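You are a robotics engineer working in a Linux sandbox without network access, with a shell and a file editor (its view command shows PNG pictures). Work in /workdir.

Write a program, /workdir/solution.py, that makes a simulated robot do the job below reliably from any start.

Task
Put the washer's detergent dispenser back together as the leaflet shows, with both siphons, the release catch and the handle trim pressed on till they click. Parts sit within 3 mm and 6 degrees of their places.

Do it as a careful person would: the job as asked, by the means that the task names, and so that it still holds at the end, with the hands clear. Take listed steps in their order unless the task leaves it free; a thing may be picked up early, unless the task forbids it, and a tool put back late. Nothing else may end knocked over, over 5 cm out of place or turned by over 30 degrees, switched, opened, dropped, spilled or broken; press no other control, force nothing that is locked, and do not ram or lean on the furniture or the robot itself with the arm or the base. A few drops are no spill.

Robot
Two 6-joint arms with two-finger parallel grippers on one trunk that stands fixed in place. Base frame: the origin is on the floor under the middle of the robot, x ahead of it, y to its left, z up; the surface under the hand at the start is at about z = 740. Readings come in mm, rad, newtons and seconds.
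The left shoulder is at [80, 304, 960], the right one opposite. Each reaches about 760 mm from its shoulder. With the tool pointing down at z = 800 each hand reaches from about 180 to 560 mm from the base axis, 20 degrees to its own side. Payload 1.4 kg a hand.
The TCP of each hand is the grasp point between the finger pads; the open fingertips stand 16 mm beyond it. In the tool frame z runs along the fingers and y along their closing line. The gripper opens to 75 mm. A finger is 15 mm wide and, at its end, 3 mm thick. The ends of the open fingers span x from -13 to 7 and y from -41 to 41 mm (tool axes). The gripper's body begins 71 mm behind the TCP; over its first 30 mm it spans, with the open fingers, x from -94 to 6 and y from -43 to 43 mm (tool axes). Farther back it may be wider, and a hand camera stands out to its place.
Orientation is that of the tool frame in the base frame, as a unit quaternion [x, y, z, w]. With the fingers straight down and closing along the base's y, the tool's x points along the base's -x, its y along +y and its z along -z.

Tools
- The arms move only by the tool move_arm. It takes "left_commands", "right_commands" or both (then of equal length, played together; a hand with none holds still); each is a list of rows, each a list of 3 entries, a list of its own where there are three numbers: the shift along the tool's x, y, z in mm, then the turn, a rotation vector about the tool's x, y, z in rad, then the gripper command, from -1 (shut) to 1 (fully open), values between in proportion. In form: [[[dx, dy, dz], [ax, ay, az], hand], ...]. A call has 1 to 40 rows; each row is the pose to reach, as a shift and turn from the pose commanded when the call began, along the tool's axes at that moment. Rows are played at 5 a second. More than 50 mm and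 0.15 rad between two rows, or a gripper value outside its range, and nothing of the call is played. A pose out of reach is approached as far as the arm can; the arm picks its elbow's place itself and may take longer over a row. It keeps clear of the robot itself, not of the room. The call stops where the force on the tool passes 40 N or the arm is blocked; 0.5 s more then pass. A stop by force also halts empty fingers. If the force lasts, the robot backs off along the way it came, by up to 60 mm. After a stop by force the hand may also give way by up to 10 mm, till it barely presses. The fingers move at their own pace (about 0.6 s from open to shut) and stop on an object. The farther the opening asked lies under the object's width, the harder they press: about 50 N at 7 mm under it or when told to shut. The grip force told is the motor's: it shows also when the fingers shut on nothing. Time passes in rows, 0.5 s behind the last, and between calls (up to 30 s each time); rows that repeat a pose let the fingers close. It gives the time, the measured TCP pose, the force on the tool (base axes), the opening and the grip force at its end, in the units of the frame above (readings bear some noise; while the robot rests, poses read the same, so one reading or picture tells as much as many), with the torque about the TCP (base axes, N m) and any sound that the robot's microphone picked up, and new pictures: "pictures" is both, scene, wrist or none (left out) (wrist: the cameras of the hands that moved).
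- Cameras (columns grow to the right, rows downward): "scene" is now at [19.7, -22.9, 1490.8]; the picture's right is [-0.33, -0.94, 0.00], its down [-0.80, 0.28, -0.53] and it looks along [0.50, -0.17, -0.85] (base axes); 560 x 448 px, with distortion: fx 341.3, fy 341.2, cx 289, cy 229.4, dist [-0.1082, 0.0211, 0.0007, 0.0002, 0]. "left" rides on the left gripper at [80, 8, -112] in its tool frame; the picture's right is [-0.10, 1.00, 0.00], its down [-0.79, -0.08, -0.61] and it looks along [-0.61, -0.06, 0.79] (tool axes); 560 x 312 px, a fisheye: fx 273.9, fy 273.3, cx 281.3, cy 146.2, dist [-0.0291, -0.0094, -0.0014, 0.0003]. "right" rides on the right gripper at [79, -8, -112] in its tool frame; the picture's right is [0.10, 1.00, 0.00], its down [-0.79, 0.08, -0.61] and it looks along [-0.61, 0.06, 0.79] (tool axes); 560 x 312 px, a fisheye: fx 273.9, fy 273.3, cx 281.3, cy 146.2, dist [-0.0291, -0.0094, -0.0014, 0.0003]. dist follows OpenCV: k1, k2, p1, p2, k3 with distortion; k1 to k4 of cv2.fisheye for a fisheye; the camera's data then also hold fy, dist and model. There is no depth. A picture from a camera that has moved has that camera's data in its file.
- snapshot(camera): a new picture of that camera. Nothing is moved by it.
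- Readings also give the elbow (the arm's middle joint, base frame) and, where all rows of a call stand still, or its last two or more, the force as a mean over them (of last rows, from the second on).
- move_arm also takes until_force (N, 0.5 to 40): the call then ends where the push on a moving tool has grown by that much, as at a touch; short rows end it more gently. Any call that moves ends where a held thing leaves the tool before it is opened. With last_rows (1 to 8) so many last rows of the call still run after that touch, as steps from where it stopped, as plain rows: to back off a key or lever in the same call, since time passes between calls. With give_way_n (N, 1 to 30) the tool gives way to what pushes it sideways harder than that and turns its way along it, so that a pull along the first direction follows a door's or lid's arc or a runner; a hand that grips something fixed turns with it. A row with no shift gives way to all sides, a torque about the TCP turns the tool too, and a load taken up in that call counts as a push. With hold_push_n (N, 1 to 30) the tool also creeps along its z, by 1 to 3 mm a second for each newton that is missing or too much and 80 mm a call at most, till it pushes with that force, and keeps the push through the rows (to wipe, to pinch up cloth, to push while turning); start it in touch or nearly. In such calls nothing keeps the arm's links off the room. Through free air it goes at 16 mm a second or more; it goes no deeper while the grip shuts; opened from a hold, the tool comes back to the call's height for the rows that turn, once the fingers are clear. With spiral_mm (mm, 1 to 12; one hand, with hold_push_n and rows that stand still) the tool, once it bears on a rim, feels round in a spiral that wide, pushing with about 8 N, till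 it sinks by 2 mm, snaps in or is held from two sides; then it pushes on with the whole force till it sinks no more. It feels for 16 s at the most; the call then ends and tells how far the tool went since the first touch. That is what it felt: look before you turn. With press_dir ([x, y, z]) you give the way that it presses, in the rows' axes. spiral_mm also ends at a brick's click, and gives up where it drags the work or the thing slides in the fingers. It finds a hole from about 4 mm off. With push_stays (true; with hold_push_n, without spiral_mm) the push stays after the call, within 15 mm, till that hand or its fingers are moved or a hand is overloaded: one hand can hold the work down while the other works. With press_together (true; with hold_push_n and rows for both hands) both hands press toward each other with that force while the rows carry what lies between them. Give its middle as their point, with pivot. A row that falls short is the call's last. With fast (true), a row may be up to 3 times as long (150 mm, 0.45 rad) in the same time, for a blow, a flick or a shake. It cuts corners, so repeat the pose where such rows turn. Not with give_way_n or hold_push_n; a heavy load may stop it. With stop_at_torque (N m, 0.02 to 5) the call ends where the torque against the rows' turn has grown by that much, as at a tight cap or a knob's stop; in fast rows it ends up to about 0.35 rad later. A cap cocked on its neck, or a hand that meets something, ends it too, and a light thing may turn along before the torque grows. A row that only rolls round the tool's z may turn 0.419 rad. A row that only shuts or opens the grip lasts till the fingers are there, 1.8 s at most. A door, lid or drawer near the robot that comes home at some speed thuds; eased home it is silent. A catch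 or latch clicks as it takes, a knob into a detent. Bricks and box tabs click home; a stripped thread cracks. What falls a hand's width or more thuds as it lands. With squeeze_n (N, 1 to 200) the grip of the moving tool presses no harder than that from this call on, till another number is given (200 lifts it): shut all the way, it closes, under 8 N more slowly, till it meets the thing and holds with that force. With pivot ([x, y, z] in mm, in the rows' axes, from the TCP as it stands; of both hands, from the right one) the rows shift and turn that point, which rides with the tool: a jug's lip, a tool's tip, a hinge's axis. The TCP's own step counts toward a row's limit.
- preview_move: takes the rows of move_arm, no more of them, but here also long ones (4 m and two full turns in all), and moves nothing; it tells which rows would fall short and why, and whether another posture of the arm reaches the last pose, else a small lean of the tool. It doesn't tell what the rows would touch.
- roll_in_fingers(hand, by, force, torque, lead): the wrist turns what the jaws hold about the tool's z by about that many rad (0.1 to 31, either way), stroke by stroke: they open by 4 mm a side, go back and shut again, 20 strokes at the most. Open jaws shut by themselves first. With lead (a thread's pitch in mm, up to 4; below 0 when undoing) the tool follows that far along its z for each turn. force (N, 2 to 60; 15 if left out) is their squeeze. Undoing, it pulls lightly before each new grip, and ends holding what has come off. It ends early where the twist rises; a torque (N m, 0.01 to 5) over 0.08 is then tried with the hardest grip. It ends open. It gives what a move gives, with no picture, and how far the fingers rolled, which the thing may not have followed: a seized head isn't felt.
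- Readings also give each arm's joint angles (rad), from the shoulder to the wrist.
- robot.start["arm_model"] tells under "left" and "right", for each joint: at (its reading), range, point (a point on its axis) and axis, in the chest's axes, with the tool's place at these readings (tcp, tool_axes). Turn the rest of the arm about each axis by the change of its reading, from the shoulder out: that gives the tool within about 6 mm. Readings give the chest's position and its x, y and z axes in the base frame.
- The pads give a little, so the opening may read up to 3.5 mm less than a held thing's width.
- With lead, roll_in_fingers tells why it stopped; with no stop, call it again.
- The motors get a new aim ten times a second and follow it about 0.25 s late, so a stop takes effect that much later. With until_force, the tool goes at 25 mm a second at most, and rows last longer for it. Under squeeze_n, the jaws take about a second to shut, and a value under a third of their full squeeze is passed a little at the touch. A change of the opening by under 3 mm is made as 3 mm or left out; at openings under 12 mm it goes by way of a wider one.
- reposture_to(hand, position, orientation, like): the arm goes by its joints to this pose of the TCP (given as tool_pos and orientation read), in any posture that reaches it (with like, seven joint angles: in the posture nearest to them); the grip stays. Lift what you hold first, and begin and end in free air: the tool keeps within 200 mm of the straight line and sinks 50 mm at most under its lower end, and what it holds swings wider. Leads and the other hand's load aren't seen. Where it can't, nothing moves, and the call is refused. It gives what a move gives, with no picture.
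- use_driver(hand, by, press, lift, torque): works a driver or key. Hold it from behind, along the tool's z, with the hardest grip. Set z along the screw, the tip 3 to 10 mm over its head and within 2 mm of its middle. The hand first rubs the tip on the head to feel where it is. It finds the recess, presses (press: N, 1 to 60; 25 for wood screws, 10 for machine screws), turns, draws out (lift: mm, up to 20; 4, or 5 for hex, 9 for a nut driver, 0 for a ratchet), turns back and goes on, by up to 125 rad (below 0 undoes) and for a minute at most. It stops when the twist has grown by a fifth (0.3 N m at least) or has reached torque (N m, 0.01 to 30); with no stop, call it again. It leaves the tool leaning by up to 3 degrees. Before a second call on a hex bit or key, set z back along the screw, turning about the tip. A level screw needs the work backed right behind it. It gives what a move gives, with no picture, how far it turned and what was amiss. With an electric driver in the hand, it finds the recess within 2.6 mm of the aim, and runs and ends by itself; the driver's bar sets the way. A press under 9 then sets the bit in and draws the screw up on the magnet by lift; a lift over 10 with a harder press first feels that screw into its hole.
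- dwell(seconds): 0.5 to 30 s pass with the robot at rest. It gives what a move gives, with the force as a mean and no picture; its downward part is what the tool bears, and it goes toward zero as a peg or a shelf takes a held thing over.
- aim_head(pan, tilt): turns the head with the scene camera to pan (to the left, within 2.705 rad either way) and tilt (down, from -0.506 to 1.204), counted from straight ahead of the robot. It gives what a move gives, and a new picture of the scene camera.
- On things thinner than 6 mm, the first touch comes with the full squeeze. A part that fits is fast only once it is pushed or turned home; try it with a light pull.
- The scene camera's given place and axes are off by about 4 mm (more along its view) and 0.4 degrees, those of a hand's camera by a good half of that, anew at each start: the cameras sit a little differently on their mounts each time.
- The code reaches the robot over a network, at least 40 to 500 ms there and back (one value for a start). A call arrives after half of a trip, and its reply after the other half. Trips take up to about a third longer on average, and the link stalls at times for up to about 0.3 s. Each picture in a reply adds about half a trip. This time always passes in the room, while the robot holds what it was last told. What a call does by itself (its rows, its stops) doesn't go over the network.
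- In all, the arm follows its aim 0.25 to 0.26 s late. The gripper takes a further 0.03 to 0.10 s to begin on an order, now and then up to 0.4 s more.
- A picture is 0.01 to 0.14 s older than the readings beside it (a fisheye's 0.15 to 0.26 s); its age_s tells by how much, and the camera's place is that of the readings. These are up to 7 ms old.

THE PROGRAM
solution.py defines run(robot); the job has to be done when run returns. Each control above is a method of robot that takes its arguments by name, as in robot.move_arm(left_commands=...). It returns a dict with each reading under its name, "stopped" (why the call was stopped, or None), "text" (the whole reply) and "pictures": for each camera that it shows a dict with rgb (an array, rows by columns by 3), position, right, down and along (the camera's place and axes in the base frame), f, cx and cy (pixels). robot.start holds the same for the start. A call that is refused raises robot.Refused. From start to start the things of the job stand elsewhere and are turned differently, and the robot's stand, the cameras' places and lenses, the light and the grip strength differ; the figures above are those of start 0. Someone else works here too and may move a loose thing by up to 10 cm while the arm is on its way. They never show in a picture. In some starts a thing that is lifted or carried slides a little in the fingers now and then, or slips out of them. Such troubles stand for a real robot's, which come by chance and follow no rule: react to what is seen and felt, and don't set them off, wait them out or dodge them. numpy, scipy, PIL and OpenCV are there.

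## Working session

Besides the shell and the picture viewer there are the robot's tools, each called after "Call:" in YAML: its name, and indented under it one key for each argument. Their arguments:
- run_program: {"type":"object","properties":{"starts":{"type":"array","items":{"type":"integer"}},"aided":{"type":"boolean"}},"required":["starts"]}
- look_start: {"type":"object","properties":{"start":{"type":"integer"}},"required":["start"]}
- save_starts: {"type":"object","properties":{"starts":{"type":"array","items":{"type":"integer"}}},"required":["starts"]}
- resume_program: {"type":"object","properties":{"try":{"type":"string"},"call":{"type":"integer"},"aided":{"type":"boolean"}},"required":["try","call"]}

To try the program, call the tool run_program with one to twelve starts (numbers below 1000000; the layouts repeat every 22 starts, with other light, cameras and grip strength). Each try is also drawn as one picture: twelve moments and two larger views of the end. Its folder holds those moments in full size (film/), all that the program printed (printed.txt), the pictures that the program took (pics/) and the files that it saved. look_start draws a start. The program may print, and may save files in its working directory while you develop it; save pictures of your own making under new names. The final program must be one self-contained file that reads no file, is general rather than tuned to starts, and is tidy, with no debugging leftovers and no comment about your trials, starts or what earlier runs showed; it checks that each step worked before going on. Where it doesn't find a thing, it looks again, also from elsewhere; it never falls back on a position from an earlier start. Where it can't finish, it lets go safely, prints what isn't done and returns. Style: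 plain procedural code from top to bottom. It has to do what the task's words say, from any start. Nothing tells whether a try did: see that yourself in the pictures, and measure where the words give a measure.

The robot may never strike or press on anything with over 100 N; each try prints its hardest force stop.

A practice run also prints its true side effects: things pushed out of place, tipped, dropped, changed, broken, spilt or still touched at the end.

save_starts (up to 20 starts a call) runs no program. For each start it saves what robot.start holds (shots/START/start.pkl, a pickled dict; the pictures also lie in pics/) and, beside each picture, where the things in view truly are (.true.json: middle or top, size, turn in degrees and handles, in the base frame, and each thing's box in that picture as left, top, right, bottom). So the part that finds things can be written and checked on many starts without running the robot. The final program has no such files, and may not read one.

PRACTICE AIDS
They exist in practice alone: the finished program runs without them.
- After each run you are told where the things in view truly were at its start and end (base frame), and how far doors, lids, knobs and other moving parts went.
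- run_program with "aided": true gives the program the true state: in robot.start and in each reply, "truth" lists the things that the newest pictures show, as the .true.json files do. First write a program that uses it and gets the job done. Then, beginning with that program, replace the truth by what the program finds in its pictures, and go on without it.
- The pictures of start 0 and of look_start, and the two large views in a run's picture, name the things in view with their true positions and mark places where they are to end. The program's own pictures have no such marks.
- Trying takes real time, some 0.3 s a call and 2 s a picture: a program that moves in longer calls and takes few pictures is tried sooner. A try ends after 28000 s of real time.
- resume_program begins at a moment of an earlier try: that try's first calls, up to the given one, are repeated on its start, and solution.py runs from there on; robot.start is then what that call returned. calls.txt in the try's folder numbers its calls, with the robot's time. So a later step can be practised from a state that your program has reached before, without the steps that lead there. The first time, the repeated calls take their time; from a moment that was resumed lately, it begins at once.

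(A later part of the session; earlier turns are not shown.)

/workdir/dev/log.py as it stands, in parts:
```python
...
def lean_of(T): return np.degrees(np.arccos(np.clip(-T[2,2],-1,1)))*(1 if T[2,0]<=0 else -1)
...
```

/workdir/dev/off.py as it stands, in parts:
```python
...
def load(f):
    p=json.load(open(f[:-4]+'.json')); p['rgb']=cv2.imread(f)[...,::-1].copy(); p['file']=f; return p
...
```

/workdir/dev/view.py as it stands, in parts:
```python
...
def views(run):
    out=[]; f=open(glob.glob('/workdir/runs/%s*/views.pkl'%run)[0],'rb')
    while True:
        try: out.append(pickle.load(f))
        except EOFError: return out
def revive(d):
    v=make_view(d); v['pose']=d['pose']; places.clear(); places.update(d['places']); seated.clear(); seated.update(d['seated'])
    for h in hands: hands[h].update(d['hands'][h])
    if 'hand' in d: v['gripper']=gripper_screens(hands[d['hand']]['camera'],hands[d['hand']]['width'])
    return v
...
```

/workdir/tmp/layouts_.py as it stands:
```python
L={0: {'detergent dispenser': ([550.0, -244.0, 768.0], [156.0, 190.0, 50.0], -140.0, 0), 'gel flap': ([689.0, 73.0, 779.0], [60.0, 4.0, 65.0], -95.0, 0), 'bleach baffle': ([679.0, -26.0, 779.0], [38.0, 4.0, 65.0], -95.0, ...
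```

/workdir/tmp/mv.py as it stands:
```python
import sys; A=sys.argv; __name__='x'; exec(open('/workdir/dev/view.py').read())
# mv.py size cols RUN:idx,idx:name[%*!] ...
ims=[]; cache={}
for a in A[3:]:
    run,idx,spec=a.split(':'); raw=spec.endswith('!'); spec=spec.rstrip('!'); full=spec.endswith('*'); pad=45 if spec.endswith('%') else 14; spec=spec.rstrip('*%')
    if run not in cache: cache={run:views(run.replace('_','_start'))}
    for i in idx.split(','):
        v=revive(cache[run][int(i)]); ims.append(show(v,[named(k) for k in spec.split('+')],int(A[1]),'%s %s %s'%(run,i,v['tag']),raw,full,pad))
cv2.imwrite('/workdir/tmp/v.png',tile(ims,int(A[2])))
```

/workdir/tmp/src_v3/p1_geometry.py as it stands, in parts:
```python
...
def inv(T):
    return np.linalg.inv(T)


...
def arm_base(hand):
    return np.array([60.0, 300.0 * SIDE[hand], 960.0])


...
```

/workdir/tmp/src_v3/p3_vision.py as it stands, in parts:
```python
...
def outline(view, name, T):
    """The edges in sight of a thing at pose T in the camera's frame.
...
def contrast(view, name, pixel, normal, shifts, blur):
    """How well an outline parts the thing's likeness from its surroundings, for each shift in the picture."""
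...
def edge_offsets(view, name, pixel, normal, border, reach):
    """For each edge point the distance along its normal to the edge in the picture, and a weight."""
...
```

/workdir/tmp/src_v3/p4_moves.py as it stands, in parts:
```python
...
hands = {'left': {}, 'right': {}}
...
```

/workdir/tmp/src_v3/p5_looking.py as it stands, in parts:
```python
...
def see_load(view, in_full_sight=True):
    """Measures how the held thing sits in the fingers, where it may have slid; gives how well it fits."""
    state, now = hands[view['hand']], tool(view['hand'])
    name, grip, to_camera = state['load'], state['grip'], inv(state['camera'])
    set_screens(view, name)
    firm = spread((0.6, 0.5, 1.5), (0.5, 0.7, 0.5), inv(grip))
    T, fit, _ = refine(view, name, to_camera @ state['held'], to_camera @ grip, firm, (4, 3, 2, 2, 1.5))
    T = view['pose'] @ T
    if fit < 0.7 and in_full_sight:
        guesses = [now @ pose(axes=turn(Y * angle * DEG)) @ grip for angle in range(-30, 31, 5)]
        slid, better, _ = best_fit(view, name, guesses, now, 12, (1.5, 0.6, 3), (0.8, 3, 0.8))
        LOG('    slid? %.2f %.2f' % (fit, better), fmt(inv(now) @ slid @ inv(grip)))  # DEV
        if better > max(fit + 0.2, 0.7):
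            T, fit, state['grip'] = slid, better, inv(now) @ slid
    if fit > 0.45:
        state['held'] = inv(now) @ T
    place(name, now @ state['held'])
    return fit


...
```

View /workdir/tmp/v.png

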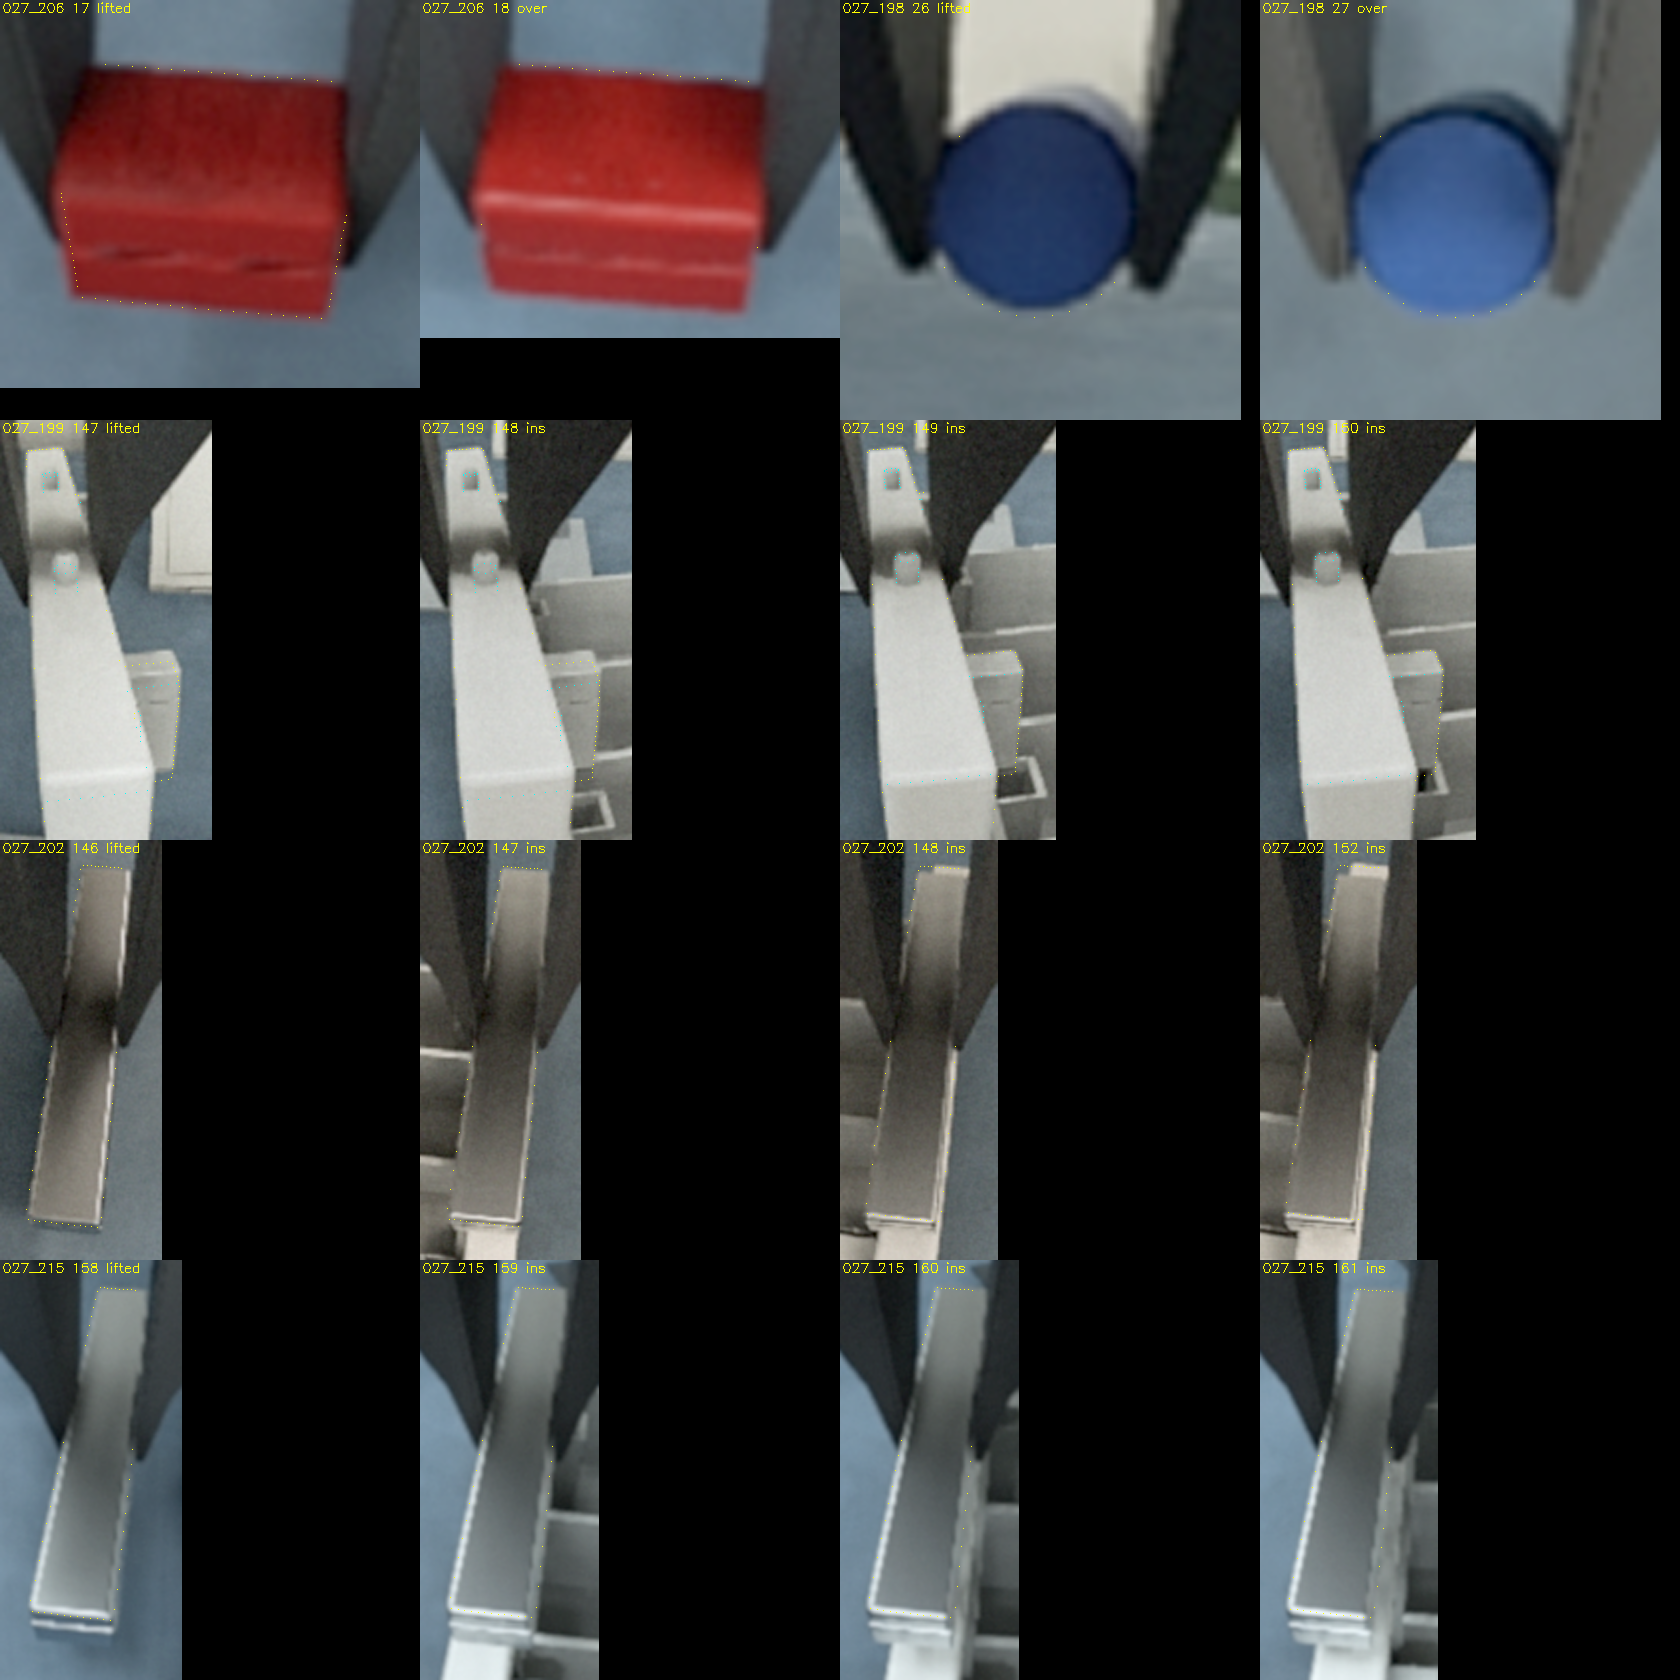

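```bash
cd /workdir; cat > tmp/q2.py <<'E'
import sys; A=sys.argv; __name__='x'; exec(open('/workdir/dev/view.py').read())
for d in sorted(glob.glob('/workdir/runs/02[2-7]_*/views.pkl')):
    run=d.split('/')[-2]; V=views(run); ref=None
    for i,x in enumerate(V):
        if 'hand' not in x: continue
        n=x['hands'][x['hand']]['load']
        if not n: ref=None; continue
        v=revive(x); h=v['hand']
        if v['tag']=='lifted':
            v['screens']=list(v['gripper']); pt,px,nm,b,_=outline(v,n,inv(hands[h]['camera'])@hands[h]['held'])
            o,w=edge_offsets(v,n,px,nm,b,3); keep=b&(w>.3); ref=(px[keep]+o[keep,None]*nm[keep],nm[keep],hands[h]['width']); continue
        if ref is None or len(ref[0])<6: continue
        sh=np.stack(np.meshgrid(np.arange(-3,3.1,.5),np.arange(-14,14.1,.5)),-1).reshape(-1,2)
        s=contrast(v,n,ref[0],ref[1],sh,.7); k=s.argmax(); z=s[np.linalg.norm(sh,axis=1)<.8].max()
        if s[k]>z+.1: print(run,i,v['tag'],n,sh[k],'%.2f %.2f'%(s[k],z),len(ref[0]),ref[2],hands[h]['width'])
E
python tmp/q2.py
```

```text
022_start16 68 ins blue siphon [-0.5 14. ] 0.65 0.32 42 16.6 16.6
022_start16 82 ins blue siphon [-1.  13.5] 0.66 0.34 44 16.6 16.6
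022_start16 177 ins gel flap [-1.  12.5] 0.68 0.51 50 3.1 3.1
022_start16 187 ins bleach baffle [-1.   7.5] 0.53 0.41 43 3.1 3.1
022_start16 208 ins handle trim [1.5 1. ] 0.44 0.33 51 15.1 15.1
022_start24 29 ins blue siphon [ 0. 14.] 0.52 0.30 44 16.6 16.6
022_start24 88 ins green siphon [ 1. 14.] 0.35 0.18 47 16.6 16.6
022_start24 145 ins bleach baffle [ 1.  11.5] 0.85 0.70 49 3.0 3.0
022_start24 146 ins bleach baffle [ 1.  10.5] 0.89 0.71 49 3.0 3.0
022_start24 147 ins bleach baffle [ 1.  11.5] 0.90 0.71 49 3.0 3.0
022_start24 148 ins bleach baffle [ 1.  10.5] 0.91 0.72 49 3.0 3.0
022_start24 149 ins bleach baffle [ 1. 11.] 0.56 0.36 49 3.0 3.0
022_start24 181 ins handle trim [-2.   5.5] 0.59 0.40 41 15.2 15.2
022_start24 182 ins handle trim [-2.5  8. ] 0.51 0.34 41 15.2 15.2
022_start24 183 ins handle trim [-2.5  8. ] 0.49 0.35 41 15.2 15.2
022_start24 184 ins handle trim [-2. 10.] 0.58 0.43 41 15.2 15.2
022_start24 185 ins handle trim [-2.  12.5] 0.63 0.53 41 15.2 15.2
022_start24 186 ins handle trim [-1.   1.5] 0.46 0.36 41 15.2 15.2
022_start24 187 ins handle trim [-2.5  9. ] 0.59 0.33 41 15.2 15.1
022_start24 188 ins handle trim [-2. 10.] 0.57 0.42 41 15.2 15.1
022_start24 190 ins handle trim [-2.5  7. ] 0.51 0.36 41 15.2 15.1
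022_start24 191 ins handle trim [-3. 12.] 0.54 0.30 41 15.2 15.1
022_start24 192 ins handle trim [-2.5 10. ] 0.63 0.48 41 15.2 15.1
022_start24 193 ins handle trim [-2.5 11.5] 0.63 0.50 41 15.2 15.1
022_start24 194 ins handle trim [-2.5  8.5] 0.61 0.34 41 15.2 15.1
022_start24 195 ins handle trim [-2.5  8. ] 0.53 0.31 41 15.2 15.1
022_start24 196 ins handle trim [-2.5  9. ] 0.59 0.30 41 15.2 15.1
022_start24 197 ins handle trim [-3. 13.] 0.59 0.32 41 15.2 15.1
022_start24 198 ins handle trim [-2.  6.] 0.59 0.45 41 15.2 15.1
022_start24 199 ins handle trim [-2.  9.] 0.64 0.44 41 15.2 15.1
022_start24 200 ins handle trim [-2.  9.] 0.64 0.44 41 15.2 15.1
022_start3 59 ins blue siphon [ 0.5 14. ] 0.66 0.34 44 16.9 16.9
022_start3 80 ins green siphon [ 1. 14.] 0.55 0.44 50 16.9 16.9
022_start3 145 ins bleach baffle [-1.   8.5] 0.89 0.70 50 3.2 3.2
022_start3 146 ins bleach baffle [-1.  7.] 0.87 0.72 50 3.2 3.2
022_start3 147 ins bleach baffle [-1.  12.5] 0.84 0.69 50 3.2 3.2
022_start3 148 ins bleach baffle [-1.  8.] 0.88 0.70 50 3.2 3.2
022_start3 191 ins handle trim [-3.  6.] 0.35 0.19 50 15.2 15.2
022_start3 192 ins handle trim [-2.   6.5] 0.45 0.20 50 15.2 15.2
022_start3 193 ins handle trim [-3. 11.] 0.42 0.14 50 15.2 15.2
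022_start3 194 ins handle trim [-3.  8.] 0.31 0.18 50 15.2 15.2
022_start3 196 ins handle trim [-0.5  7. ] 0.55 0.35 50 15.2 15.2
022_start3 197 ins handle trim [-3. 10.] 0.38 0.15 50 15.2 15.2
022_start3 198 ins handle trim [-3. 12.] 0.38 0.17 50 15.2 15.2
022_start3 199 ins handle trim [-1.  11.5] 0.48 0.38 50 15.2 15.2
022_start3 200 ins handle trim [-3.   8.5] 0.43 0.16 50 15.2 15.2
022_start7 49 ins blue siphon [ 2. 14.] 0.51 0.26 45 16.5 16.5
022_start7 177 ins handle trim [-3.  7.] 0.79 0.55 39 15.2 14.9
022_start7 179 ins handle trim [-3.   9.5] 0.66 0.45 39 15.2 14.9
022_start7 183 ins handle trim [-3. -2.] 0.49 0.35 39 15.2 15.2
022_start7 186 ins handle trim [-3. 14.] 0.73 0.54 39 15.2 15.2
022_start7 187 ins handle trim [-3. 14.] 0.59 0.38 39 15.2 15.2
022_start7 191 ins handle trim [-3. -6.] 0.50 0.37 39 15.2 15.2
022_start7 202 over handle trim [-0.5  5. ] 0.80 0.65 39 15.2 15.2
022_start7 209 ins handle trim [-2.   2.5] 0.87 0.76 41 15.2 15.2
027_start198 67 ins softener cover [ 0.5 -2.5] 0.94 0.80 91 5.1 5.1
027_start198 69 ins softener cover [ 0.5 -3. ] 0.89 0.77 91 5.1 5.1
027_start198 70 ins softener cover [ 0.5 -2.5] 0.89 0.76 91 5.1 5.1
027_start198 71 ins softener cover [ 0.5 -2.5] 0.91 0.78 91 5.1 5.1
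027_start198 79 ins release catch [-0.5 -2.5] 1.00 0.68 66 29.4 29.1
027_start198 80 ins release catch [-0.5 -3. ] 1.00 0.63 66 29.4 29.1
027_start198 81 ins release catch [-0.5  2. ] 0.64 0.49 66 29.4 29.1
027_start199 48 ins blue siphon [ 0.5 12. ] 0.63 0.34 45 16.7 16.7
027_start199 78 ins green siphon [1.5 2.5] 0.27 0.15 44 16.7 16.7
027_start199 130 ins gel flap [-1. 12.] 0.65 0.48 49 3.1 3.1
027_start199 139 ins bleach baffle [-1. 13.] 0.64 0.48 48 3.1 3.1
027_start199 160 ins handle trim [0.5 6. ] 0.50 0.35 50 15.3 15.3
027_start200 55 ins green siphon [ 0.5 14. ] 0.38 0.17 53 16.6 16.6
027_start200 112 ins bleach baffle [ 1.5 11.5] 0.57 0.42 47 3.0 3.0
027_start202 50 ins blue siphon [ 0. 14.] 0.51 0.34 43 16.8 16.8
027_start202 124 ins bleach baffle [-1. 11.] 0.48 0.37 44 3.1 3.1
027_start202 151 ins handle trim [-3.  9.] 0.43 0.23 45 14.9 14.9
027_start202 154 ins handle trim [-1.5  7.5] 0.56 0.36 45 14.9 14.9
027_start202 156 ins handle trim [-2.  1.] 0.33 0.16 45 14.9 14.9
027_start202 157 ins handle trim [-1.5 13. ] 0.29 0.19 45 14.9 14.9
027_start202 159 ins handle trim [-2. 12.] 0.52 0.41 45 14.9 14.9
027_start203 135 ins green siphon [-1. 12.] 0.48 0.11 46 16.8 16.8
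027_start203 179 ins gel flap [-1.  9.] 0.61 0.45 51 2.9 2.9
027_start203 190 ins bleach baffle [-1.5 14. ] 0.64 0.39 42 3.1 3.1
027_start204 55 ins blue siphon [-0.5 14. ] 0.57 0.30 40 17.0 17.0
027_start204 81 ins green siphon [ 0.5 14. ] 0.60 0.32 52 17.0 17.0
027_start204 113 ins release catch [ 0. -3.] 0.99 0.59 68 29.2 29.0
027_start204 114 ins release catch [ 0. -3.] 0.99 0.62 68 29.2 29.0
027_start204 115 ins release catch [ 0. -3.] 0.99 0.62 68 29.2 29.0
027_start204 116 ins release catch [ 0. -3.] 0.99 0.61 68 29.2 29.0
027_start204 117 ins release catch [ 0.5 -2.5] 0.98 0.71 68 29.2 29.0
027_start204 141 ins bleach baffle [1.5 9. ] 0.45 0.34 42 3.0 3.0
027_start204 156 ins front panel [-1.  -5.5] 0.60 0.46 62 15.5 15.2
027_start204 157 ins front panel [-1.5 -3.5] 0.61 0.47 62 15.5 15.2
027_start204 158 ins front panel [-1. -5.] 0.60 0.43 62 15.5 15.2
027_start204 159 ins front panel [-1.5 -4.5] 0.61 0.43 62 15.5 15.2
027_start204 160 ins front panel [-1. -5.] 0.61 0.45 62 15.5 15.2
027_start204 170 ins handle trim [-1.5 14. ] 0.77 0.45 39 15.5 15.2
027_start204 171 ins handle trim [-2.  13.5] 0.74 0.42 39 15.5 15.2
027_start204 172 ins handle trim [-2. 14.] 0.55 0.28 39 15.5 15.2
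027_start204 173 ins handle trim [-2. 13.] 0.66 0.37 39 15.5 15.2
027_start206 18 over release catch [-0.5 -3.5] 0.96 0.50 65 29.2 29.2
027_start206 49 ins blue siphon [ 0. 14.] 0.66 0.39 44 16.9 16.9
027_start206 76 ins green siphon [-0.5 14. ] 0.16 0.00 37 16.9 16.9
027_start206 85 ins softener cover [ 0.  -2.5] 0.93 0.81 97 5.0 5.0
027_start206 126 ins bleach baffle [-1.  8.] 0.60 0.47 49 3.1 3.1
027_start206 154 ins handle trim [-1.5  6. ] 0.64 0.49 48 15.1 15.1
027_start211 57 ins blue siphon [ 0.5 11. ] 0.59 0.38 39 16.6 16.6
027_start211 113 ins release catch [0. 4.] 0.54 0.43 42 29.3 29.3
027_start211 139 ins bleach baffle [-2.   4.5] 0.53 0.36 45 3.1 3.1
027_start211 160 ins handle trim [0.5 7.5] 0.66 0.56 45 15.1 15.1
027_start211 226 ins bleach baffle [1.5 8.5] 0.60 0.47 50 3.1 3.1
027_start213 35 ins blue siphon [ 0. 13.] 0.60 0.32 42 16.8 16.8
027_start215 68 ins green siphon [ 1. 14.] 0.40 0.09 44 16.5 16.5
027_start215 92 ins release catch [ 0.5 -2. ] 0.91 0.81 66 29.3 29.3
027_start216 75 ins softener cover [-0.5  3.5] 0.83 0.66 62 5.1 5.1
027_start216 76 ins softener cover [0.  3.5] 0.83 0.68 62 5.1 5.1
027_start216 77 ins softener cover [-0.5  3.5] 0.86 0.70 62 5.1 5.1
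027_start216 78 ins softener cover [0.  3.5] 0.87 0.71 62 5.1 5.1
```

```bash
cd /workdir; tail -n 32 runs/027_*213/printed.txt | cut -c1-200; cat > tmp/q3.py <<'E'
import sys; A=sys.argv; __name__='x'; exec(open('/workdir/dev/view.py').read())
V=views(A[1]); last=None
for i,d in enumerate(V):
    for t in d['truth']:
        if A[2] in t['name']:
            c=tuple(t['centre'])+(t.get('yaw'),)
            if c!=last: print(i,d['tag'],'%.0f'%d['time'],c,t.get('size'),t.get('tilt'),'tcp',d['hands']['right']['read'][:3,3].round(),d['hands']['left']['read'][:3,3].round()); last=c
E
python tmp/q3.py 027_start213 catch; cat tmp/layouts_.py | cut -c1-330 | head -30
```

```text
#79   pick 0.77 [ 0.6  1.1 20.7][ 0.5 -0.5 -0. ] anchor [ 0.1  1.  -1.4]
#80   pick 0.71 [1.2 3.1 1.6][ 0.   0.1 -0.1] anchor [-0.1  1.7 -1.5]
#81   pick 0.77 [ 0.8 -2.9 -2.5][-0.1  0.2 -0.1] anchor [-0.2  1.  -1.6]
#82   pick 0.74 [ 2.2 -0.2  3.1][-0.2  0.4 -0.3] anchor [-0.3  0.1 -1.8]
#83   shut 5.0 [1.8 0.  1.8][0.  0.4 0. ]
  lifted 0.76 5.0 [1.6 0.1 2.4][0.  0.5 0.2]
#84   ins 0.95 0.74 [ 2.5  5.  32. ] [ 0.3 -1.2 -0.5] hand 5.0 [-0.1  0.1  0.7][-0.  -0.   0.2]
#85   ins 0.95 0.86 [-3.5 -2.2 17.4] [-0.7  0.8 -0. ] hand 5.0 [-0.3  0.   0.2][ 0.  -0.3  0.4]
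#86     slid? 0.69 0.89 [-0.9  0.1  1.3][-0.1  0.1  0.3]
  ins 0.98 0.69 [ 0.9 -3.5 10.1] [ 0.1 -0.2  0.5] hand 5.0 [0.  0.1 0.8][-0.1 -0.1  0.2]
#87     slid? 0.60 0.83 [-0.6 -0.   0.5][ 0.  -3.1  0.8]
  ins 0.95 0.83 [-0.5 -1.7 12.7] [-3.1  0.1 -0.7] hand 5.0 [-0.  0.  0.][-0.  0.  0.]
#88   ins 0.94 0.78 [-0.1 -1.2 10. ] [-0.  -0.4 -0.1] hand 5.0 [-0.1 -0.1  0.2][-0.   0.1  0.2]
#89   tap [0. 0.] [-0.1 -1.5  2.8] level 4.0
  ins 0.94 0.79 [ 1.  -1.7 10.1] [ 0.3 -0.   0.2] hand 5.0 [-0.  -0.1  0.3][-0.   0.2  0. ]
#90   ins 0.95 0.81 [-0.6 -4.3 11.4] [-0.1  0.5 -0.3] hand 5.0 [-0.1 -0.   0.2][-0.  -0.   0.1]
#91   tap [ 0.5 -3.2] [-0.6 -4.4  9. ] level 3.0
  ins 0.94 0.80 [-0.1 -0.4 13.6] [ 0.2 -0.   0.1] hand 5.0 [-0.  -0.1  0.2][-0.   0.1  0.1]
#92   tap [ 0.  -0.8] [-0.2 -0.6  3.5] level 9.0
  ins 0.93 0.85 [-0.7 -0.3  3.2] [0.1 0.  0.1] hand 5.0 [-0.  -0.   0.4][-0.   0.1  0.1]
#93   home? softener cover 0.96 [-0.1  0.1 -0.2][ 0.1 -0.   0.6]
#94 SEATED softener cover clicked False t=588
inspect release catch right 0.98 [ 714.9 -229.7  750.7] [-0.  0.  1.]
#95 plan release catch 4.6 right w30+24 lean 40->40 skew 0 roll -18->-60 m -0.02 0.80 to [ 385. -450.] up [0. 0. 1.] yaw 30 gap 24
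  pick 0.00 [20.3 -0.8 47. ][-0.1  0.1  0.4] anchor [0. 0. 0.]
#96 inspect release catch right 1.00 [ 772.8 -254.2  750.7] [ 0. -0.  1.]
#97 inspect release catch right 1.00 [ 773.1 -257.5  750.6] [-0.  0.  1.]
#98 plan release catch inf NO MOVE
work pose: stay 14.7 move 15.3 there 13.8
Not fitted: release catch, gel flap, bleach baffle, front panel, handle trim
t=640 
........................................................................................................................................................................................................
0 survey 6 (712.0, -226.0, 751.0, -63.0) [30.0, 19.0, 22.0] 0 tcp [ 192. -442. 1001.] [ 191.  444. 1001.]
96 pick 602 (771.0, -253.0, 751.0, -61.0) [30.0, 19.0, 22.0] 0 tcp [ 692. -238.  819.] [ 191.  439. 1000.]
L={0: {'detergent dispenser': ([550.0, -244.0, 768.0], [156.0, 190.0, 50.0], -140.0, 0), 'gel flap': ([689.0, 73.0, 779.0], [60.0, 4.0, 65.0], -95.0, 0), 'bleach baffle': ([679.0, -26.0, 779.0], [38.0, 4.0, 65.0], -95.0, 0), 'softener cover': ([267.0, -254.0, 753.0], [49.0, 90.0, 26.0], -50.0, 0), 'front panel': ([414.0, -39.0, 
```

```bash
cd /workdir; cat > tmp/q4.py <<'E'
import sys; A=sys.argv; __name__='x'; exec(open('/workdir/dev/view.py').read())
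for d in sorted(glob.glob('/workdir/runs/02[2-9]_*/views.pkl')+glob.glob('/workdir/runs/0[3-9]*/views.pkl')):
    run=d.split('/')[-2]
    if len(A)>1 and not run.startswith(A[1]): continue
    V=views(run); last={}; touched=set()
    for i,x in enumerate(V):
        for h in x['hands'].values():
            if h['load']: touched.add(h['load'])
        for t in x['truth']:
            n=t['name'].replace('detergent ','').replace('slotted ',''); c=np.array(t['centre'])
            if n in last and n not in touched and np.linalg.norm(c-last[n])>12:
                r=lambda c:min(np.linalg.norm((c-arm_base(h))[:2]) for h in hands)
                print(run,i,x['tag'],n,last[n],c,'moved %.0f radial %.0f->%.0f'%(np.linalg.norm(c-last[n]),r(last[n]),r(c)))
            last[n]=c
E
python tmp/q4.py; python - <<'E'
exec(open('/workdir/tmp/layouts_.py').read())
import numpy as np
for k,l in L.items():
    print(k,' '.join('%s(%d,%d)r%d'%(n.split()[-1][:3] if 'siph' not in n else n[:3],v[0][0],v[0][1],min(np.hypot(v[0][0]-60,v[0][1]-s) for s in(300,-300))) for n,v in l.items() if 'leaf' not in n))
E
```

```text
022_start16 109 pick softener cover [ 349. -266.  753.] [ 322. -255.  753.] moved 29 radial 291->266
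022_start16 111 pick softener cover [ 322. -255.  753.] [ 298. -252.  753.] moved 24 radial 266->243
022_start16 113 pick softener cover [ 298. -252.  753.] [ 275. -250.  753.] moved 23 radial 243->221
022_start16 115 pick softener cover [ 275. -250.  753.] [ 251. -249.  753.] moved 24 radial 221->198
022_start16 117 pick softener cover [ 251. -249.  753.] [ 226. -249.  753.] moved 25 radial 198->174
027_start202 7 pick handle trim [ 407. -167.  747.] [ 389. -246.  747.] moved 81 radial 372->333
027_start213 96 pick release catch [ 712. -226.  751.] [ 771. -253.  751.] moved 65 radial 656->713
0 dis(550,-244)r493 fla(689,73)r668 baf(679,-26)r676 cov(267,-254)r212 pan(414,-39)r439 blu(322,-203)r279 gre(482,-485)r460 cat(352,-275)r293 tri(371,-366)r317 mat(543,-237)r487
1 dis(655,49)r645 fla(526,383)r473 baf(541,284)r481 cov(610,-133)r574 pan(672,364)r615 blu(459,174)r418 gre(499,-248)r442 cat(484,32)r501 tri(382,71)r395 res(573,340)r514 mat(645,48)r636
2 dis(430,-264)r371 fla(455,29)r479 baf(466,-71)r466 cov(380,-391)r332 pan(656,53)r645 blu(375,-112)r366 gre(610,-553)r605 cat(429,-456)r400 tri(381,-530)r394 mat(574,-283)r514
3 dis(607,-45)r603 fla(485,254)r427 baf(462,156)r427 cov(528,-300)r468 pan(556,314)r496 blu(402,-3)r452 gre(462,-192)r416 cat(391,-265)r332 tri(699,-233)r642 res(513,196)r464 mat(597,-45)r594
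4 dis(582,-5)r599 fla(433,278)r373 baf(447,178)r405 cov(639,-288)r579 pan(597,282)r537 blu(436,-276)r376 gre(511,-207)r460 cat(402,85)r403 tri(407,-167)r371 res(480,233)r425
5 dis(564,111)r538 fla(420,458)r393 baf(401,360)r346 cov(461,-171)r421 pan(555,360)r498 blu(571,-73)r559 gre(410,42)r434 cat(493,-45)r502 tri(665,-159)r621 res(450,401)r402 mat(554,111)r528
6 dis(353,-256)r296 fla(483,100)r467 baf(475,0)r512 cov(619,-668)r669 pan(621,105)r593 blu(538,-403)r488 gre(465,-425)r423 cat(421,-555)r441 tri(631,-319)r571
7 dis(580,100)r557 fla(535,426)r491 baf(512,329)r452 cov(607,-80)r589 pan(344,288)r284 blu(380,10)r431 gre(364,78)r376 cat(409,138)r384 tri(669,-241)r611 res(562,368)r506 mat(570,100)r547
8 dis(567,33)r573 fla(427,368)r373 baf(378,281)r318 cov(320,-190)r282 pan(490,378)r437 blu(560,-231)r504 gre(488,-316)r428 cat(397,50)r419 tri(538,-137)r505 res(438,305)r378 mat(557,34)r563
9 dis(639,-108)r610 fla(474,176)r432 baf(494,78)r487 cov(518,-450)r481 pan(646,181)r597 blu(626,-303)r566 gre(464,-211)r413 cat(375,-300)r315 tri(422,-87)r420 res(523,135)r491 mat(629,-108)r600
10 dis(574,35)r578 fla(366,364)r312 baf(375,264)r317 cov(636,-295)r576 pan(456,322)r396 blu(369,13)r421 gre(570,-105)r546 cat(505,-180)r460 tri(350,-197)r307 res(410,318)r350 mat(564,34)r569
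11 dis(616,58)r606 fla(501,400)r452 baf(516,302)r456 cov(722,-229)r665 pan(346,284)r286 blu(397,75)r405 gre(387,155)r357 cat(410,-11)r453 tri(563,-149)r525 res(548,357)r491 mat(607,60)r597
12 dis(303,277)r244 fla(389,535)r404 baf(398,435)r363 cov(355,57)r382 pan(640,479)r606 blu(523,-9)r546 gre(504,90)r491 cat(314,156)r291 tri(606,-16)r615 res(433,489)r418 mat(520,250)r462
13 dis(596,-6)r611 fla(527,332)r468 baf(499,236)r443 cov(631,-357)r573 pan(394,241)r339 blu(382,-48)r408 gre(448,-259)r390 cat(694,-168)r647 tri(342,-97)r347 res(551,272)r491 mat(586,-6)r602
14 dis(542,242)r485 fla(528,570)r540 baf(472,487)r452 cov(654,10)r661 pan(307,285)r247 blu(549,-13)r567 gre(337,-99)r342 cat(711,-89)r684 tri(477,64)r479 mat(532,242)r475 res(533,506)r515
15 dis(557,-8)r576 fla(480,361)r424 baf(442,268)r383 cov(566,-413)r518 pan(566,216)r512 blu(373,-158)r343 gre(462,-312)r402 cat(712,-226)r656 tri(504,-228)r449 res(498,299)r438 mat(547,-8)r567
16 dis(587,-48)r584 fla(511,278)r451 baf(519,178)r474 cov(349,-266)r290 pan(375,274)r316 blu(367,-89)r372 gre(557,-394)r505 cat(470,-325)r410 tri(374,9)r428 mat(577,-48)r575
17 dis(622,-127)r588 fla(763,135)r722 baf(695,62)r678 cov(279,-374)r231 pan(552,166)r509 blu(519,-378)r465 gre(494,-279)r434 cat(283,-290)r223 tri(424,6)r467 mat(615,-120)r583
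18 dis(450,8)r487 fla(732,12)r731 baf(666,-63)r650 cov(203,-208)r170 pan(623,118)r591 blu(317,-96)r328 gre(390,-332)r331 cat(350,-420)r313 tri(308,-234)r256 mat(545,-191)r497
19 dis(562,73)r550 fla(441,411)r396 baf(415,314)r355 cov(659,-216)r604 pan(490,304)r430 blu(365,202)r320 gre(495,-242)r438 cat(297,-119)r298 tri(506,-133)r476 res(467,352)r410 mat(552,74)r541
20 dis(583,-83)r566 fla(349,283)r289 baf(293,200)r253 cov(544,-487)r518 pan(456,195)r409 blu(412,-377)r360 gre(549,-273)r489 cat(490,-258)r432 tri(318,-135)r306 res(354,220)r304 mat(573,-82)r557
21 dis(384,303)r324 fla(437,598)r480 baf(435,499)r424 cov(472,-66)r473 pan(643,541)r630 blu(382,100)r379 gre(537,100)r517 cat(559,178)r513 tri(627,-76)r609 res(476,548)r484 mat(570,300)r510
```

```bash
cd /workdir; tail -n 22 runs/027_*198/printed.txt | cut -c1-200 | head -19; cat > tmp/q5.py <<'E'
import sys; A=sys.argv; __name__='x'; exec(open('/workdir/dev/view.py').read())
np.set_printoptions(precision=1)
f=open(glob.glob('/workdir/runs/%s*/calls.pkl'%A[1])[0],'rb'); C=[]
while True:
    try: C.append(pickle.load(f))
    except EOFError: break
V=views(A[1]); t0,t1=V[int(A[2])]['time'],V[int(A[3])]['time']
for c in C:
    if t0<=c['time']<=t1: print('%.1f'%c['time'],c['read'][:3,3],'aim-read',(c['aim']-c['read'])[:3,3],'lean %.1f'%lean_of(c['read']),'F',np.array(c['force']),'w',c['width'])
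for i in range(int(A[2]),int(A[3])+1):
    print(i,V[i]['tag'],[(t['centre'],t['yaw'],t['tilt']) for t in V[i]['truth'] if A[4] in t['name']])
E
python tmp/q5.py 027_start198 97 99 flap; python tmp/q5.py 027_start215 103 105 flap;  python tmp/q5.py 027_start215 127 129 baffle; python tmp/mv.py 560 3 '027_198:97,98,99:flap*' '027_215:103,104,105:flap*'
```

```text
#86 calib left dispenser 3 [ 523.7 -248.4  741.8] [-0.3  0.7  1.2  0.8  1.2 -0.6] [11.8 -6.1  8.5]
#87 calib left dispenser 3 [ 523.7 -248.4  741.8] [-0.3  0.7  1.2  0.8  1.2 -0.6] [11.8 -6.1  8.5]
#88 calib left dispenser 3 [ 523.7 -248.4  741.8] [-0.3  0.7  1.2  0.8  1.2 -0.6] [11.8 -6.1  8.5]
#89 inspect gel flap left 0.88 [696.3  73.6 778.1] [0. 0. 1.]
#90 plan gel flap 5.1 left w22+24 lean 50->50 skew 0 roll 10->-32 m 0.17 0.77 to [295. -45.] up [0. 0. 1.] yaw -90 gap 24
calib left dispenser 5 [ 527.9 -248.7  746.4] [-0.4  0.3  0.9  1.4  1.  -0.8] [11.7 -6.6  4.4]
#91   pick 0.68 [15.6  5.  40.8][-0.5 -0.5  0.1] anchor [-0.4  1.4  0.5]
#92   pick 0.80 [15.1 -1.3 19.6][0.5 0.6 0.4] anchor [-0.7  1.5 -0. ]
#93   pick 0.87 [ 2.3 -0.2  0.4][-0.2  0.2 -0.1] anchor [-1.8  1.6 -1.1]
#94   pick 0.87 [ 2.9 -0.4  0.4][ 0.1  0.2 -0.1] anchor [-1.6  0.2 -0.7]
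#95   pick 0.85 [-0.7 -0.9 -1.7][-0.3  0.  -0.4] anchor [-2.5 -1.2 -0.8]
#96   shut 21.1 [ 0.1  0.  -1.2][ 0.  -0.1  0. ]
  lifted 0.87 21.1 [-0.7 -0.2 -2.9][ 0.1 -0.7 -0.2]
#97   over spot 0.83 21.1 [-0.7 -0.3 -1.9][ 0.1 -0.5 -0.1]
#98   down [-2.5  5.2  1.9][ 0.9  0.7 -0.2]
#99 inspect gel flap right 0.91 [296.   -3.9 744.1] [-0.  1. -0.]
#100 inspect gel flap right 0.88 [295.   -6.4 742.6] [-0.  1.  0.]
#101 plan gel flap inf NO MOVE
work pose: stay 24.5 move 24.1 there 22.7
594.9 [681.4  72.7 842.7] aim-read [0.8 0.2 9.1] lean 51.0 F [-1.2  0.4 -1.2] w 21.1
601.2 [289.1 -43.5 841.7] aim-read [-1.5 -1.9 -0.8] lean 51.6 F [0.8 0.2 1.3] w 21.1
602.5 [287.2 -46.7 823.4] aim-read [-0.9 -1.7 -1.2] lean 51.9 F [0.4 0.  0.2] w 21.1
604.2 [287.5 -47.5 811.6] aim-read [-0.4 -0.5 -2.1] lean 51.9 F [ 0.3  0.5 -0.2] w 21.1
605.6 [287.7 -47.8 808.6] aim-read [-0.6 -0.2 -3.1] lean 52.1 F [-0.6  1.1  1. ] w 21.1
607.0 [289.6 -50.1 808.4] aim-read [-2.5  2.1 -6.9] lean 52.7 F [0.1 0.4 2.6] w 21.1
608.5 [289.5 -50.2 808.6] aim-read [-2.4  2.2 -3.1] lean 52.7 F [0.3 0.9 1.2] w 21.1
610.5 [289.2 -50.  808.6] aim-read [-2.1  2.  -3.1] lean 52.6 F [0.2 0.2 0.2] w 47.0
612.3 [285.5 -45.7 847.4] aim-read [ 1.6 -0.9  3. ] lean 51.6 F [ 0.2 -0.4 -2.9] w 47.0
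97 lifted [([686.0, 75.0, 805.0], -95.0, 1)]
98 over [([294.0, -38.0, 805.0], -179.0, 1)]
99 put [([292.0, -11.0, 742.0], -180.0, 90)]
767.1 [747.  141.1 852.6] aim-read [ 0.9 -0.9  7.3] lean 71.7 F [ 2.   0.5 -0.9] w 20.7
774.4 [285.1 -33.9 854.7] aim-read [ 0.7  0.6 -2.3] lean 71.9 F [-0.7  0.3  0.2] w 20.7
776.0 [285.3 -32.3 831.9] aim-read [ 2.  -1.2  0.2] lean 71.5 F [-0.6  0.  -0.4] w 20.7
777.7 [286.9 -33.3 822.3] aim-read [ 1.3 -1.8  0.3] lean 71.8 F [-0.2  1.   0.4] w 20.7
779.3 [287.8 -34.4 818.6] aim-read [ 0.4 -0.7 -0. ] lean 72.0 F [-0.4  0.5  2. ] w 20.7
781.0 [288.7 -35.1 818.2] aim-read [-0.5 -0.  -3.6] lean 72.5 F [-1.6  0.4  1.5] w 20.7
782.6 [288.7 -35.2 818.5] aim-read [-0.5  0.1  0.1] lean 72.5 F [-0.7  0.4 -0.5] w 20.7
785.1 [288.4 -35.7 819.1] aim-read [-0.2  0.6 -0.5] lean 72.3 F [-0.2 -0.2  0.6] w 45.8
787.2 [286.2 -33.2 861.3] aim-read [ 0.4 -0.8  2.2] lean 72.2 F [ 1.3 -0.7 -0.4] w 45.8
103 lifted [([758.0, 133.0, 806.0], -132.0, 1)]
104 over [([292.0, -41.0, 809.0], 179.0, 0)]
105 put [([294.0, -43.0, 773.0], 178.0, 0)]
930.6 [687.9  62.6 845.8] aim-read [ 0.7 -1.3  7.6] lean 60.7 F [ 0.1  0.5 -1.2] w 20.7
936.7 [330.2 -42.6 848.1] aim-read [-0.7  0.1 -2.6] lean 61.6 F [-0.6 -0.2  0.9] w 20.7
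938.4 [329.2 -43.  827.1] aim-read [ 0.   0.4 -1.8] lean 61.4 F [-0.3  0.1  0.7] w 20.7
940.1 [330.1 -43.  815.7] aim-read [-0.4  0.8 -1.7] lean 61.6 F [ 0.2 -0.6  1. ] w 20.7
941.8 [329.8 -43.1 811.9] aim-read [-0.1  0.9 -1.9] lean 61.6 F [-0.3  0.3  1.7] w 20.7
943.4 [331.6 -44.9 812. ] aim-read [-1.9  2.7 -6. ] lean 62.6 F [ 0.1 -0.4  2. ] w 20.7
945.1 [331.7 -43.8 812.2] aim-read [-2.   1.6 -2.2] lean 62.3 F [-1.7  1.6  1.3] w 20.7
947.3 [331.5 -43.9 812.3] aim-read [-1.8  1.7 -2.3] lean 62.3 F [ 0.6 -0.1  0.1] w 45.8
949.4 [328.1 -41.5 852.2] aim-read [ 0.8 -0.4  2.8] lean 61.3 F [ 0.  -0.3 -1.3] w 45.8
127 lifted [([692.0, 62.0, 806.0], -132.0, 1)]
128 over [([338.0, -41.0, 809.0], -152.0, 0)]
129 put [([340.0, -43.0, 773.0], -152.0, 0)]
```

View /workdir/tmp/v.png

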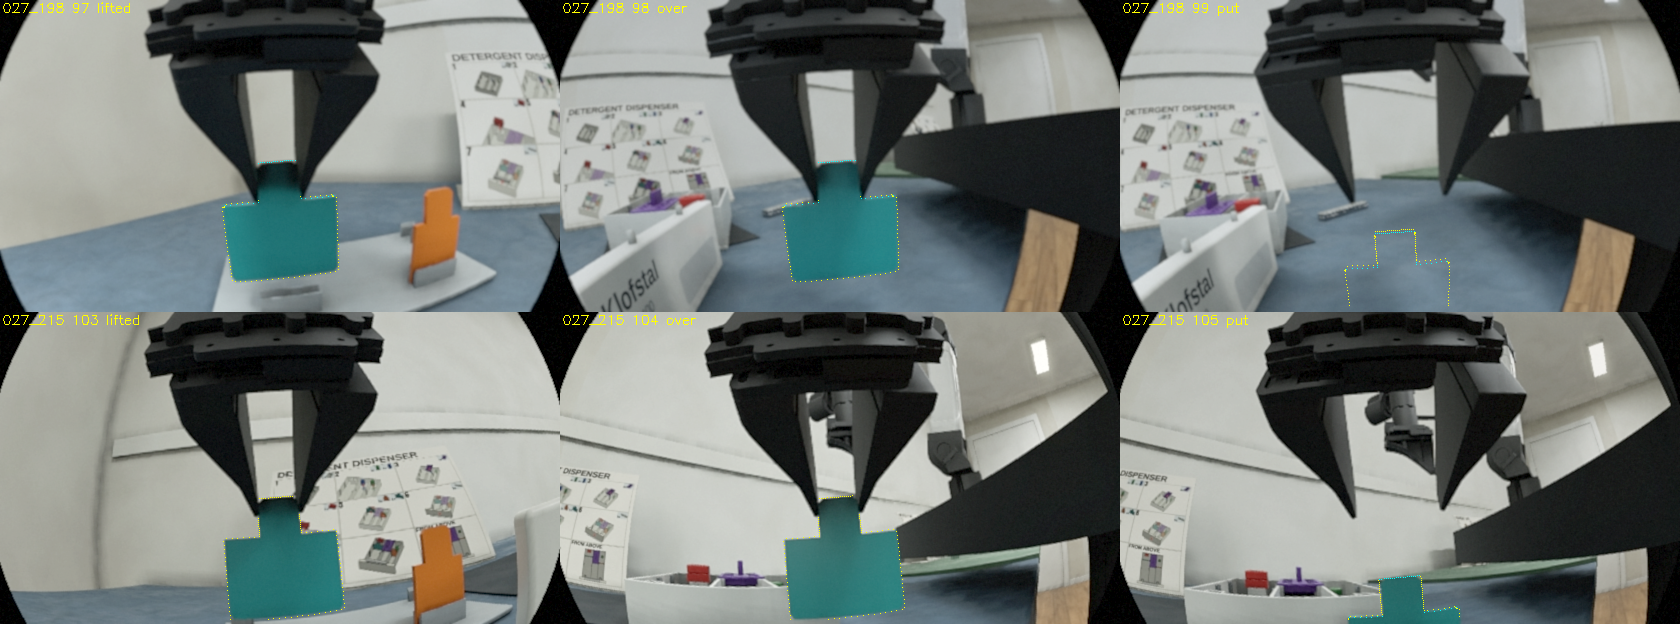

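```bash
cd /workdir; grep -n "calib\|inspect gel\|plan gel\|^room\|work pose" runs/027_*216/printed.txt | cut -c1-170; grep -n "trim" runs/027_*200/printed.txt | cut -c1-170;  grep -n "panel" runs/027_*203/printed.txt | head -8| cut -c1-170
```

```text
1:room leaflet 1.00 [ 699.1 -384.8  869.6]
2:room dispenser 0.77 [455.1  19.5 765. ]
3:room front panel 1.00 [618.3 128.7 776.5]
4:room rest 0.94 [737. -39. 750.]
5:room gel flap 0.88 [739.9  24.6 778.5]
6:room bleach baffle 0.97 [672.7 -51.4 778.5]
7:room softener cover 0.66 [ 208.5 -198.6  753. ]
8:room release catch 1.00 [ 354.7 -409.9  751. ]
9:room blue siphon 0.69 [321.8 -87.9 749. ]
10:room green siphon 0.88 [ 395.7 -321.   749. ]
11:room handle trim 1.00 [ 312.5 -224.   747. ]
12:#0 work pose: stay 75.3 move 37.5 there 34.4
14:calib right dispenser 1 [448.9   9.8 743.2] [-0.   1.7  1.6  1.6 -1.   0.2] [20.1 -2.7 14.2]
15:#1 calib right dispenser 2 [452.7  10.9 741.5] [-0.3  1.6  1.6  1.8 -1.3 -1.5] [20.5 -0.5 13.7]
16:#2 calib right rest 3 [734.3 -53.6 739.5] [-0.2  1.3  2.   1.9 -0.9 -3. ] [22.4  1.4 14. ]
17:#3 calib right rest 4 [737.9 -50.6 737.4] [-0.4  0.3  1.   3.5 -0.9 -2.8] [21.4  2.1  3.2]
18:#4 calib right dispenser 5 [453.2  13.8 745. ] [-0.5  0.7  0.8  3.4 -1.2 -3. ] [20.6  2.5  4.7]
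29:#12 work pose: stay 35.6 move 33.5 there 32.1
41:#21 work pose: stay 32.1 move 33.5 there 32.1
172:calib left dispenser 0 [431.3 -79.1 742.4] [0. 0. 0. 0. 0. 0.] [0. 0. 0.]
173:#97 calib left dispenser 0 [431.3 -79.1 742.4] [0. 0. 0. 0. 0. 0.] [0. 0. 0.]
174:#98 calib left rest 0 [737.9 -50.6 737.4] [0. 0. 0. 0. 0. 0.] [0. 0. 0.]
175:#99 calib left rest 0 [737.9 -50.6 737.4] [0. 0. 0. 0. 0. 0.] [0. 0. 0.]
176:#100 calib left dispenser 0 [431.3 -79.1 742.4] [0. 0. 0. 0. 0. 0.] [0. 0. 0.]
177:#101 calib left dispenser 0 [431.3 -79.1 742.4] [0. 0. 0. 0. 0. 0.] [0. 0. 0.]
178:#102 calib left dispenser 0 [431.3 -79.1 742.4] [0. 0. 0. 0. 0. 0.] [0. 0. 0.]
179:#103 inspect gel flap left 0.87 [744.5  -1.9 780.4] [-0. -0.  1.]
180:#104 plan gel flap inf NO MOVE
181:work pose: stay 21.2 move 22.7 there 21.2
11:room handle trim 0.94 [ 784.7 -482.2  747. ]
220:inspect handle trim right 0.56 [ 788.5 -464.1  746.8] [ 0. -0.  1.]
221:#135 inspect handle trim right 0.63 [ 782.5 -465.3  746.8] [-0.  0.  1.]
222:#136 plan handle trim inf NO MOVE
224:Not fitted: handle trim
3:room front panel 0.96 [554.6 362.5 776.5]
333:inspect front panel left 0.81 [555.6 377.5 777.7] [-0.  0.  1.]
334:#192 plan front panel 1.6 left w16+24 lean 10->10 skew 0 roll -4->72 m 0.28 0.65 to [302. 360.] up [0. 0. 1.] yaw 180 gap 24
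336:#193 inspect front panel left 0.73 [554.9 377.9 777.7] [-0.  0.  1.]
337:#194 plan front panel 1.6 left w16+24 lean 10->10 skew 0 roll -5->72 m 0.29 0.65 to [302. 360.] up [0. 0. 1.] yaw 180 gap 24
339:#195 inspect front panel left 0.77 [555.4 377.7 777.9] [-0.  0.  1.]
340:#196 plan front panel 1.6 left w16+24 lean 10->10 skew 0 roll -4->72 m 0.28 0.65 to [302. 360.] up [0. 0. 1.] yaw 180 gap 24
342:#197 inspect front panel left 0.69 [555.3 377.5 777.8] [-0.  0.  1.]
```

```bash
cd /workdir; python tmp/mv.py 560 3 '027_216:97,98,99,101:dispenser+rest*' '027_216:104:flap*' '027_203:192,193,194,195:panel*' '027_200:0:trim+leaflet*' '027_200:135,136:trim*'
```

```text
(no output)
```

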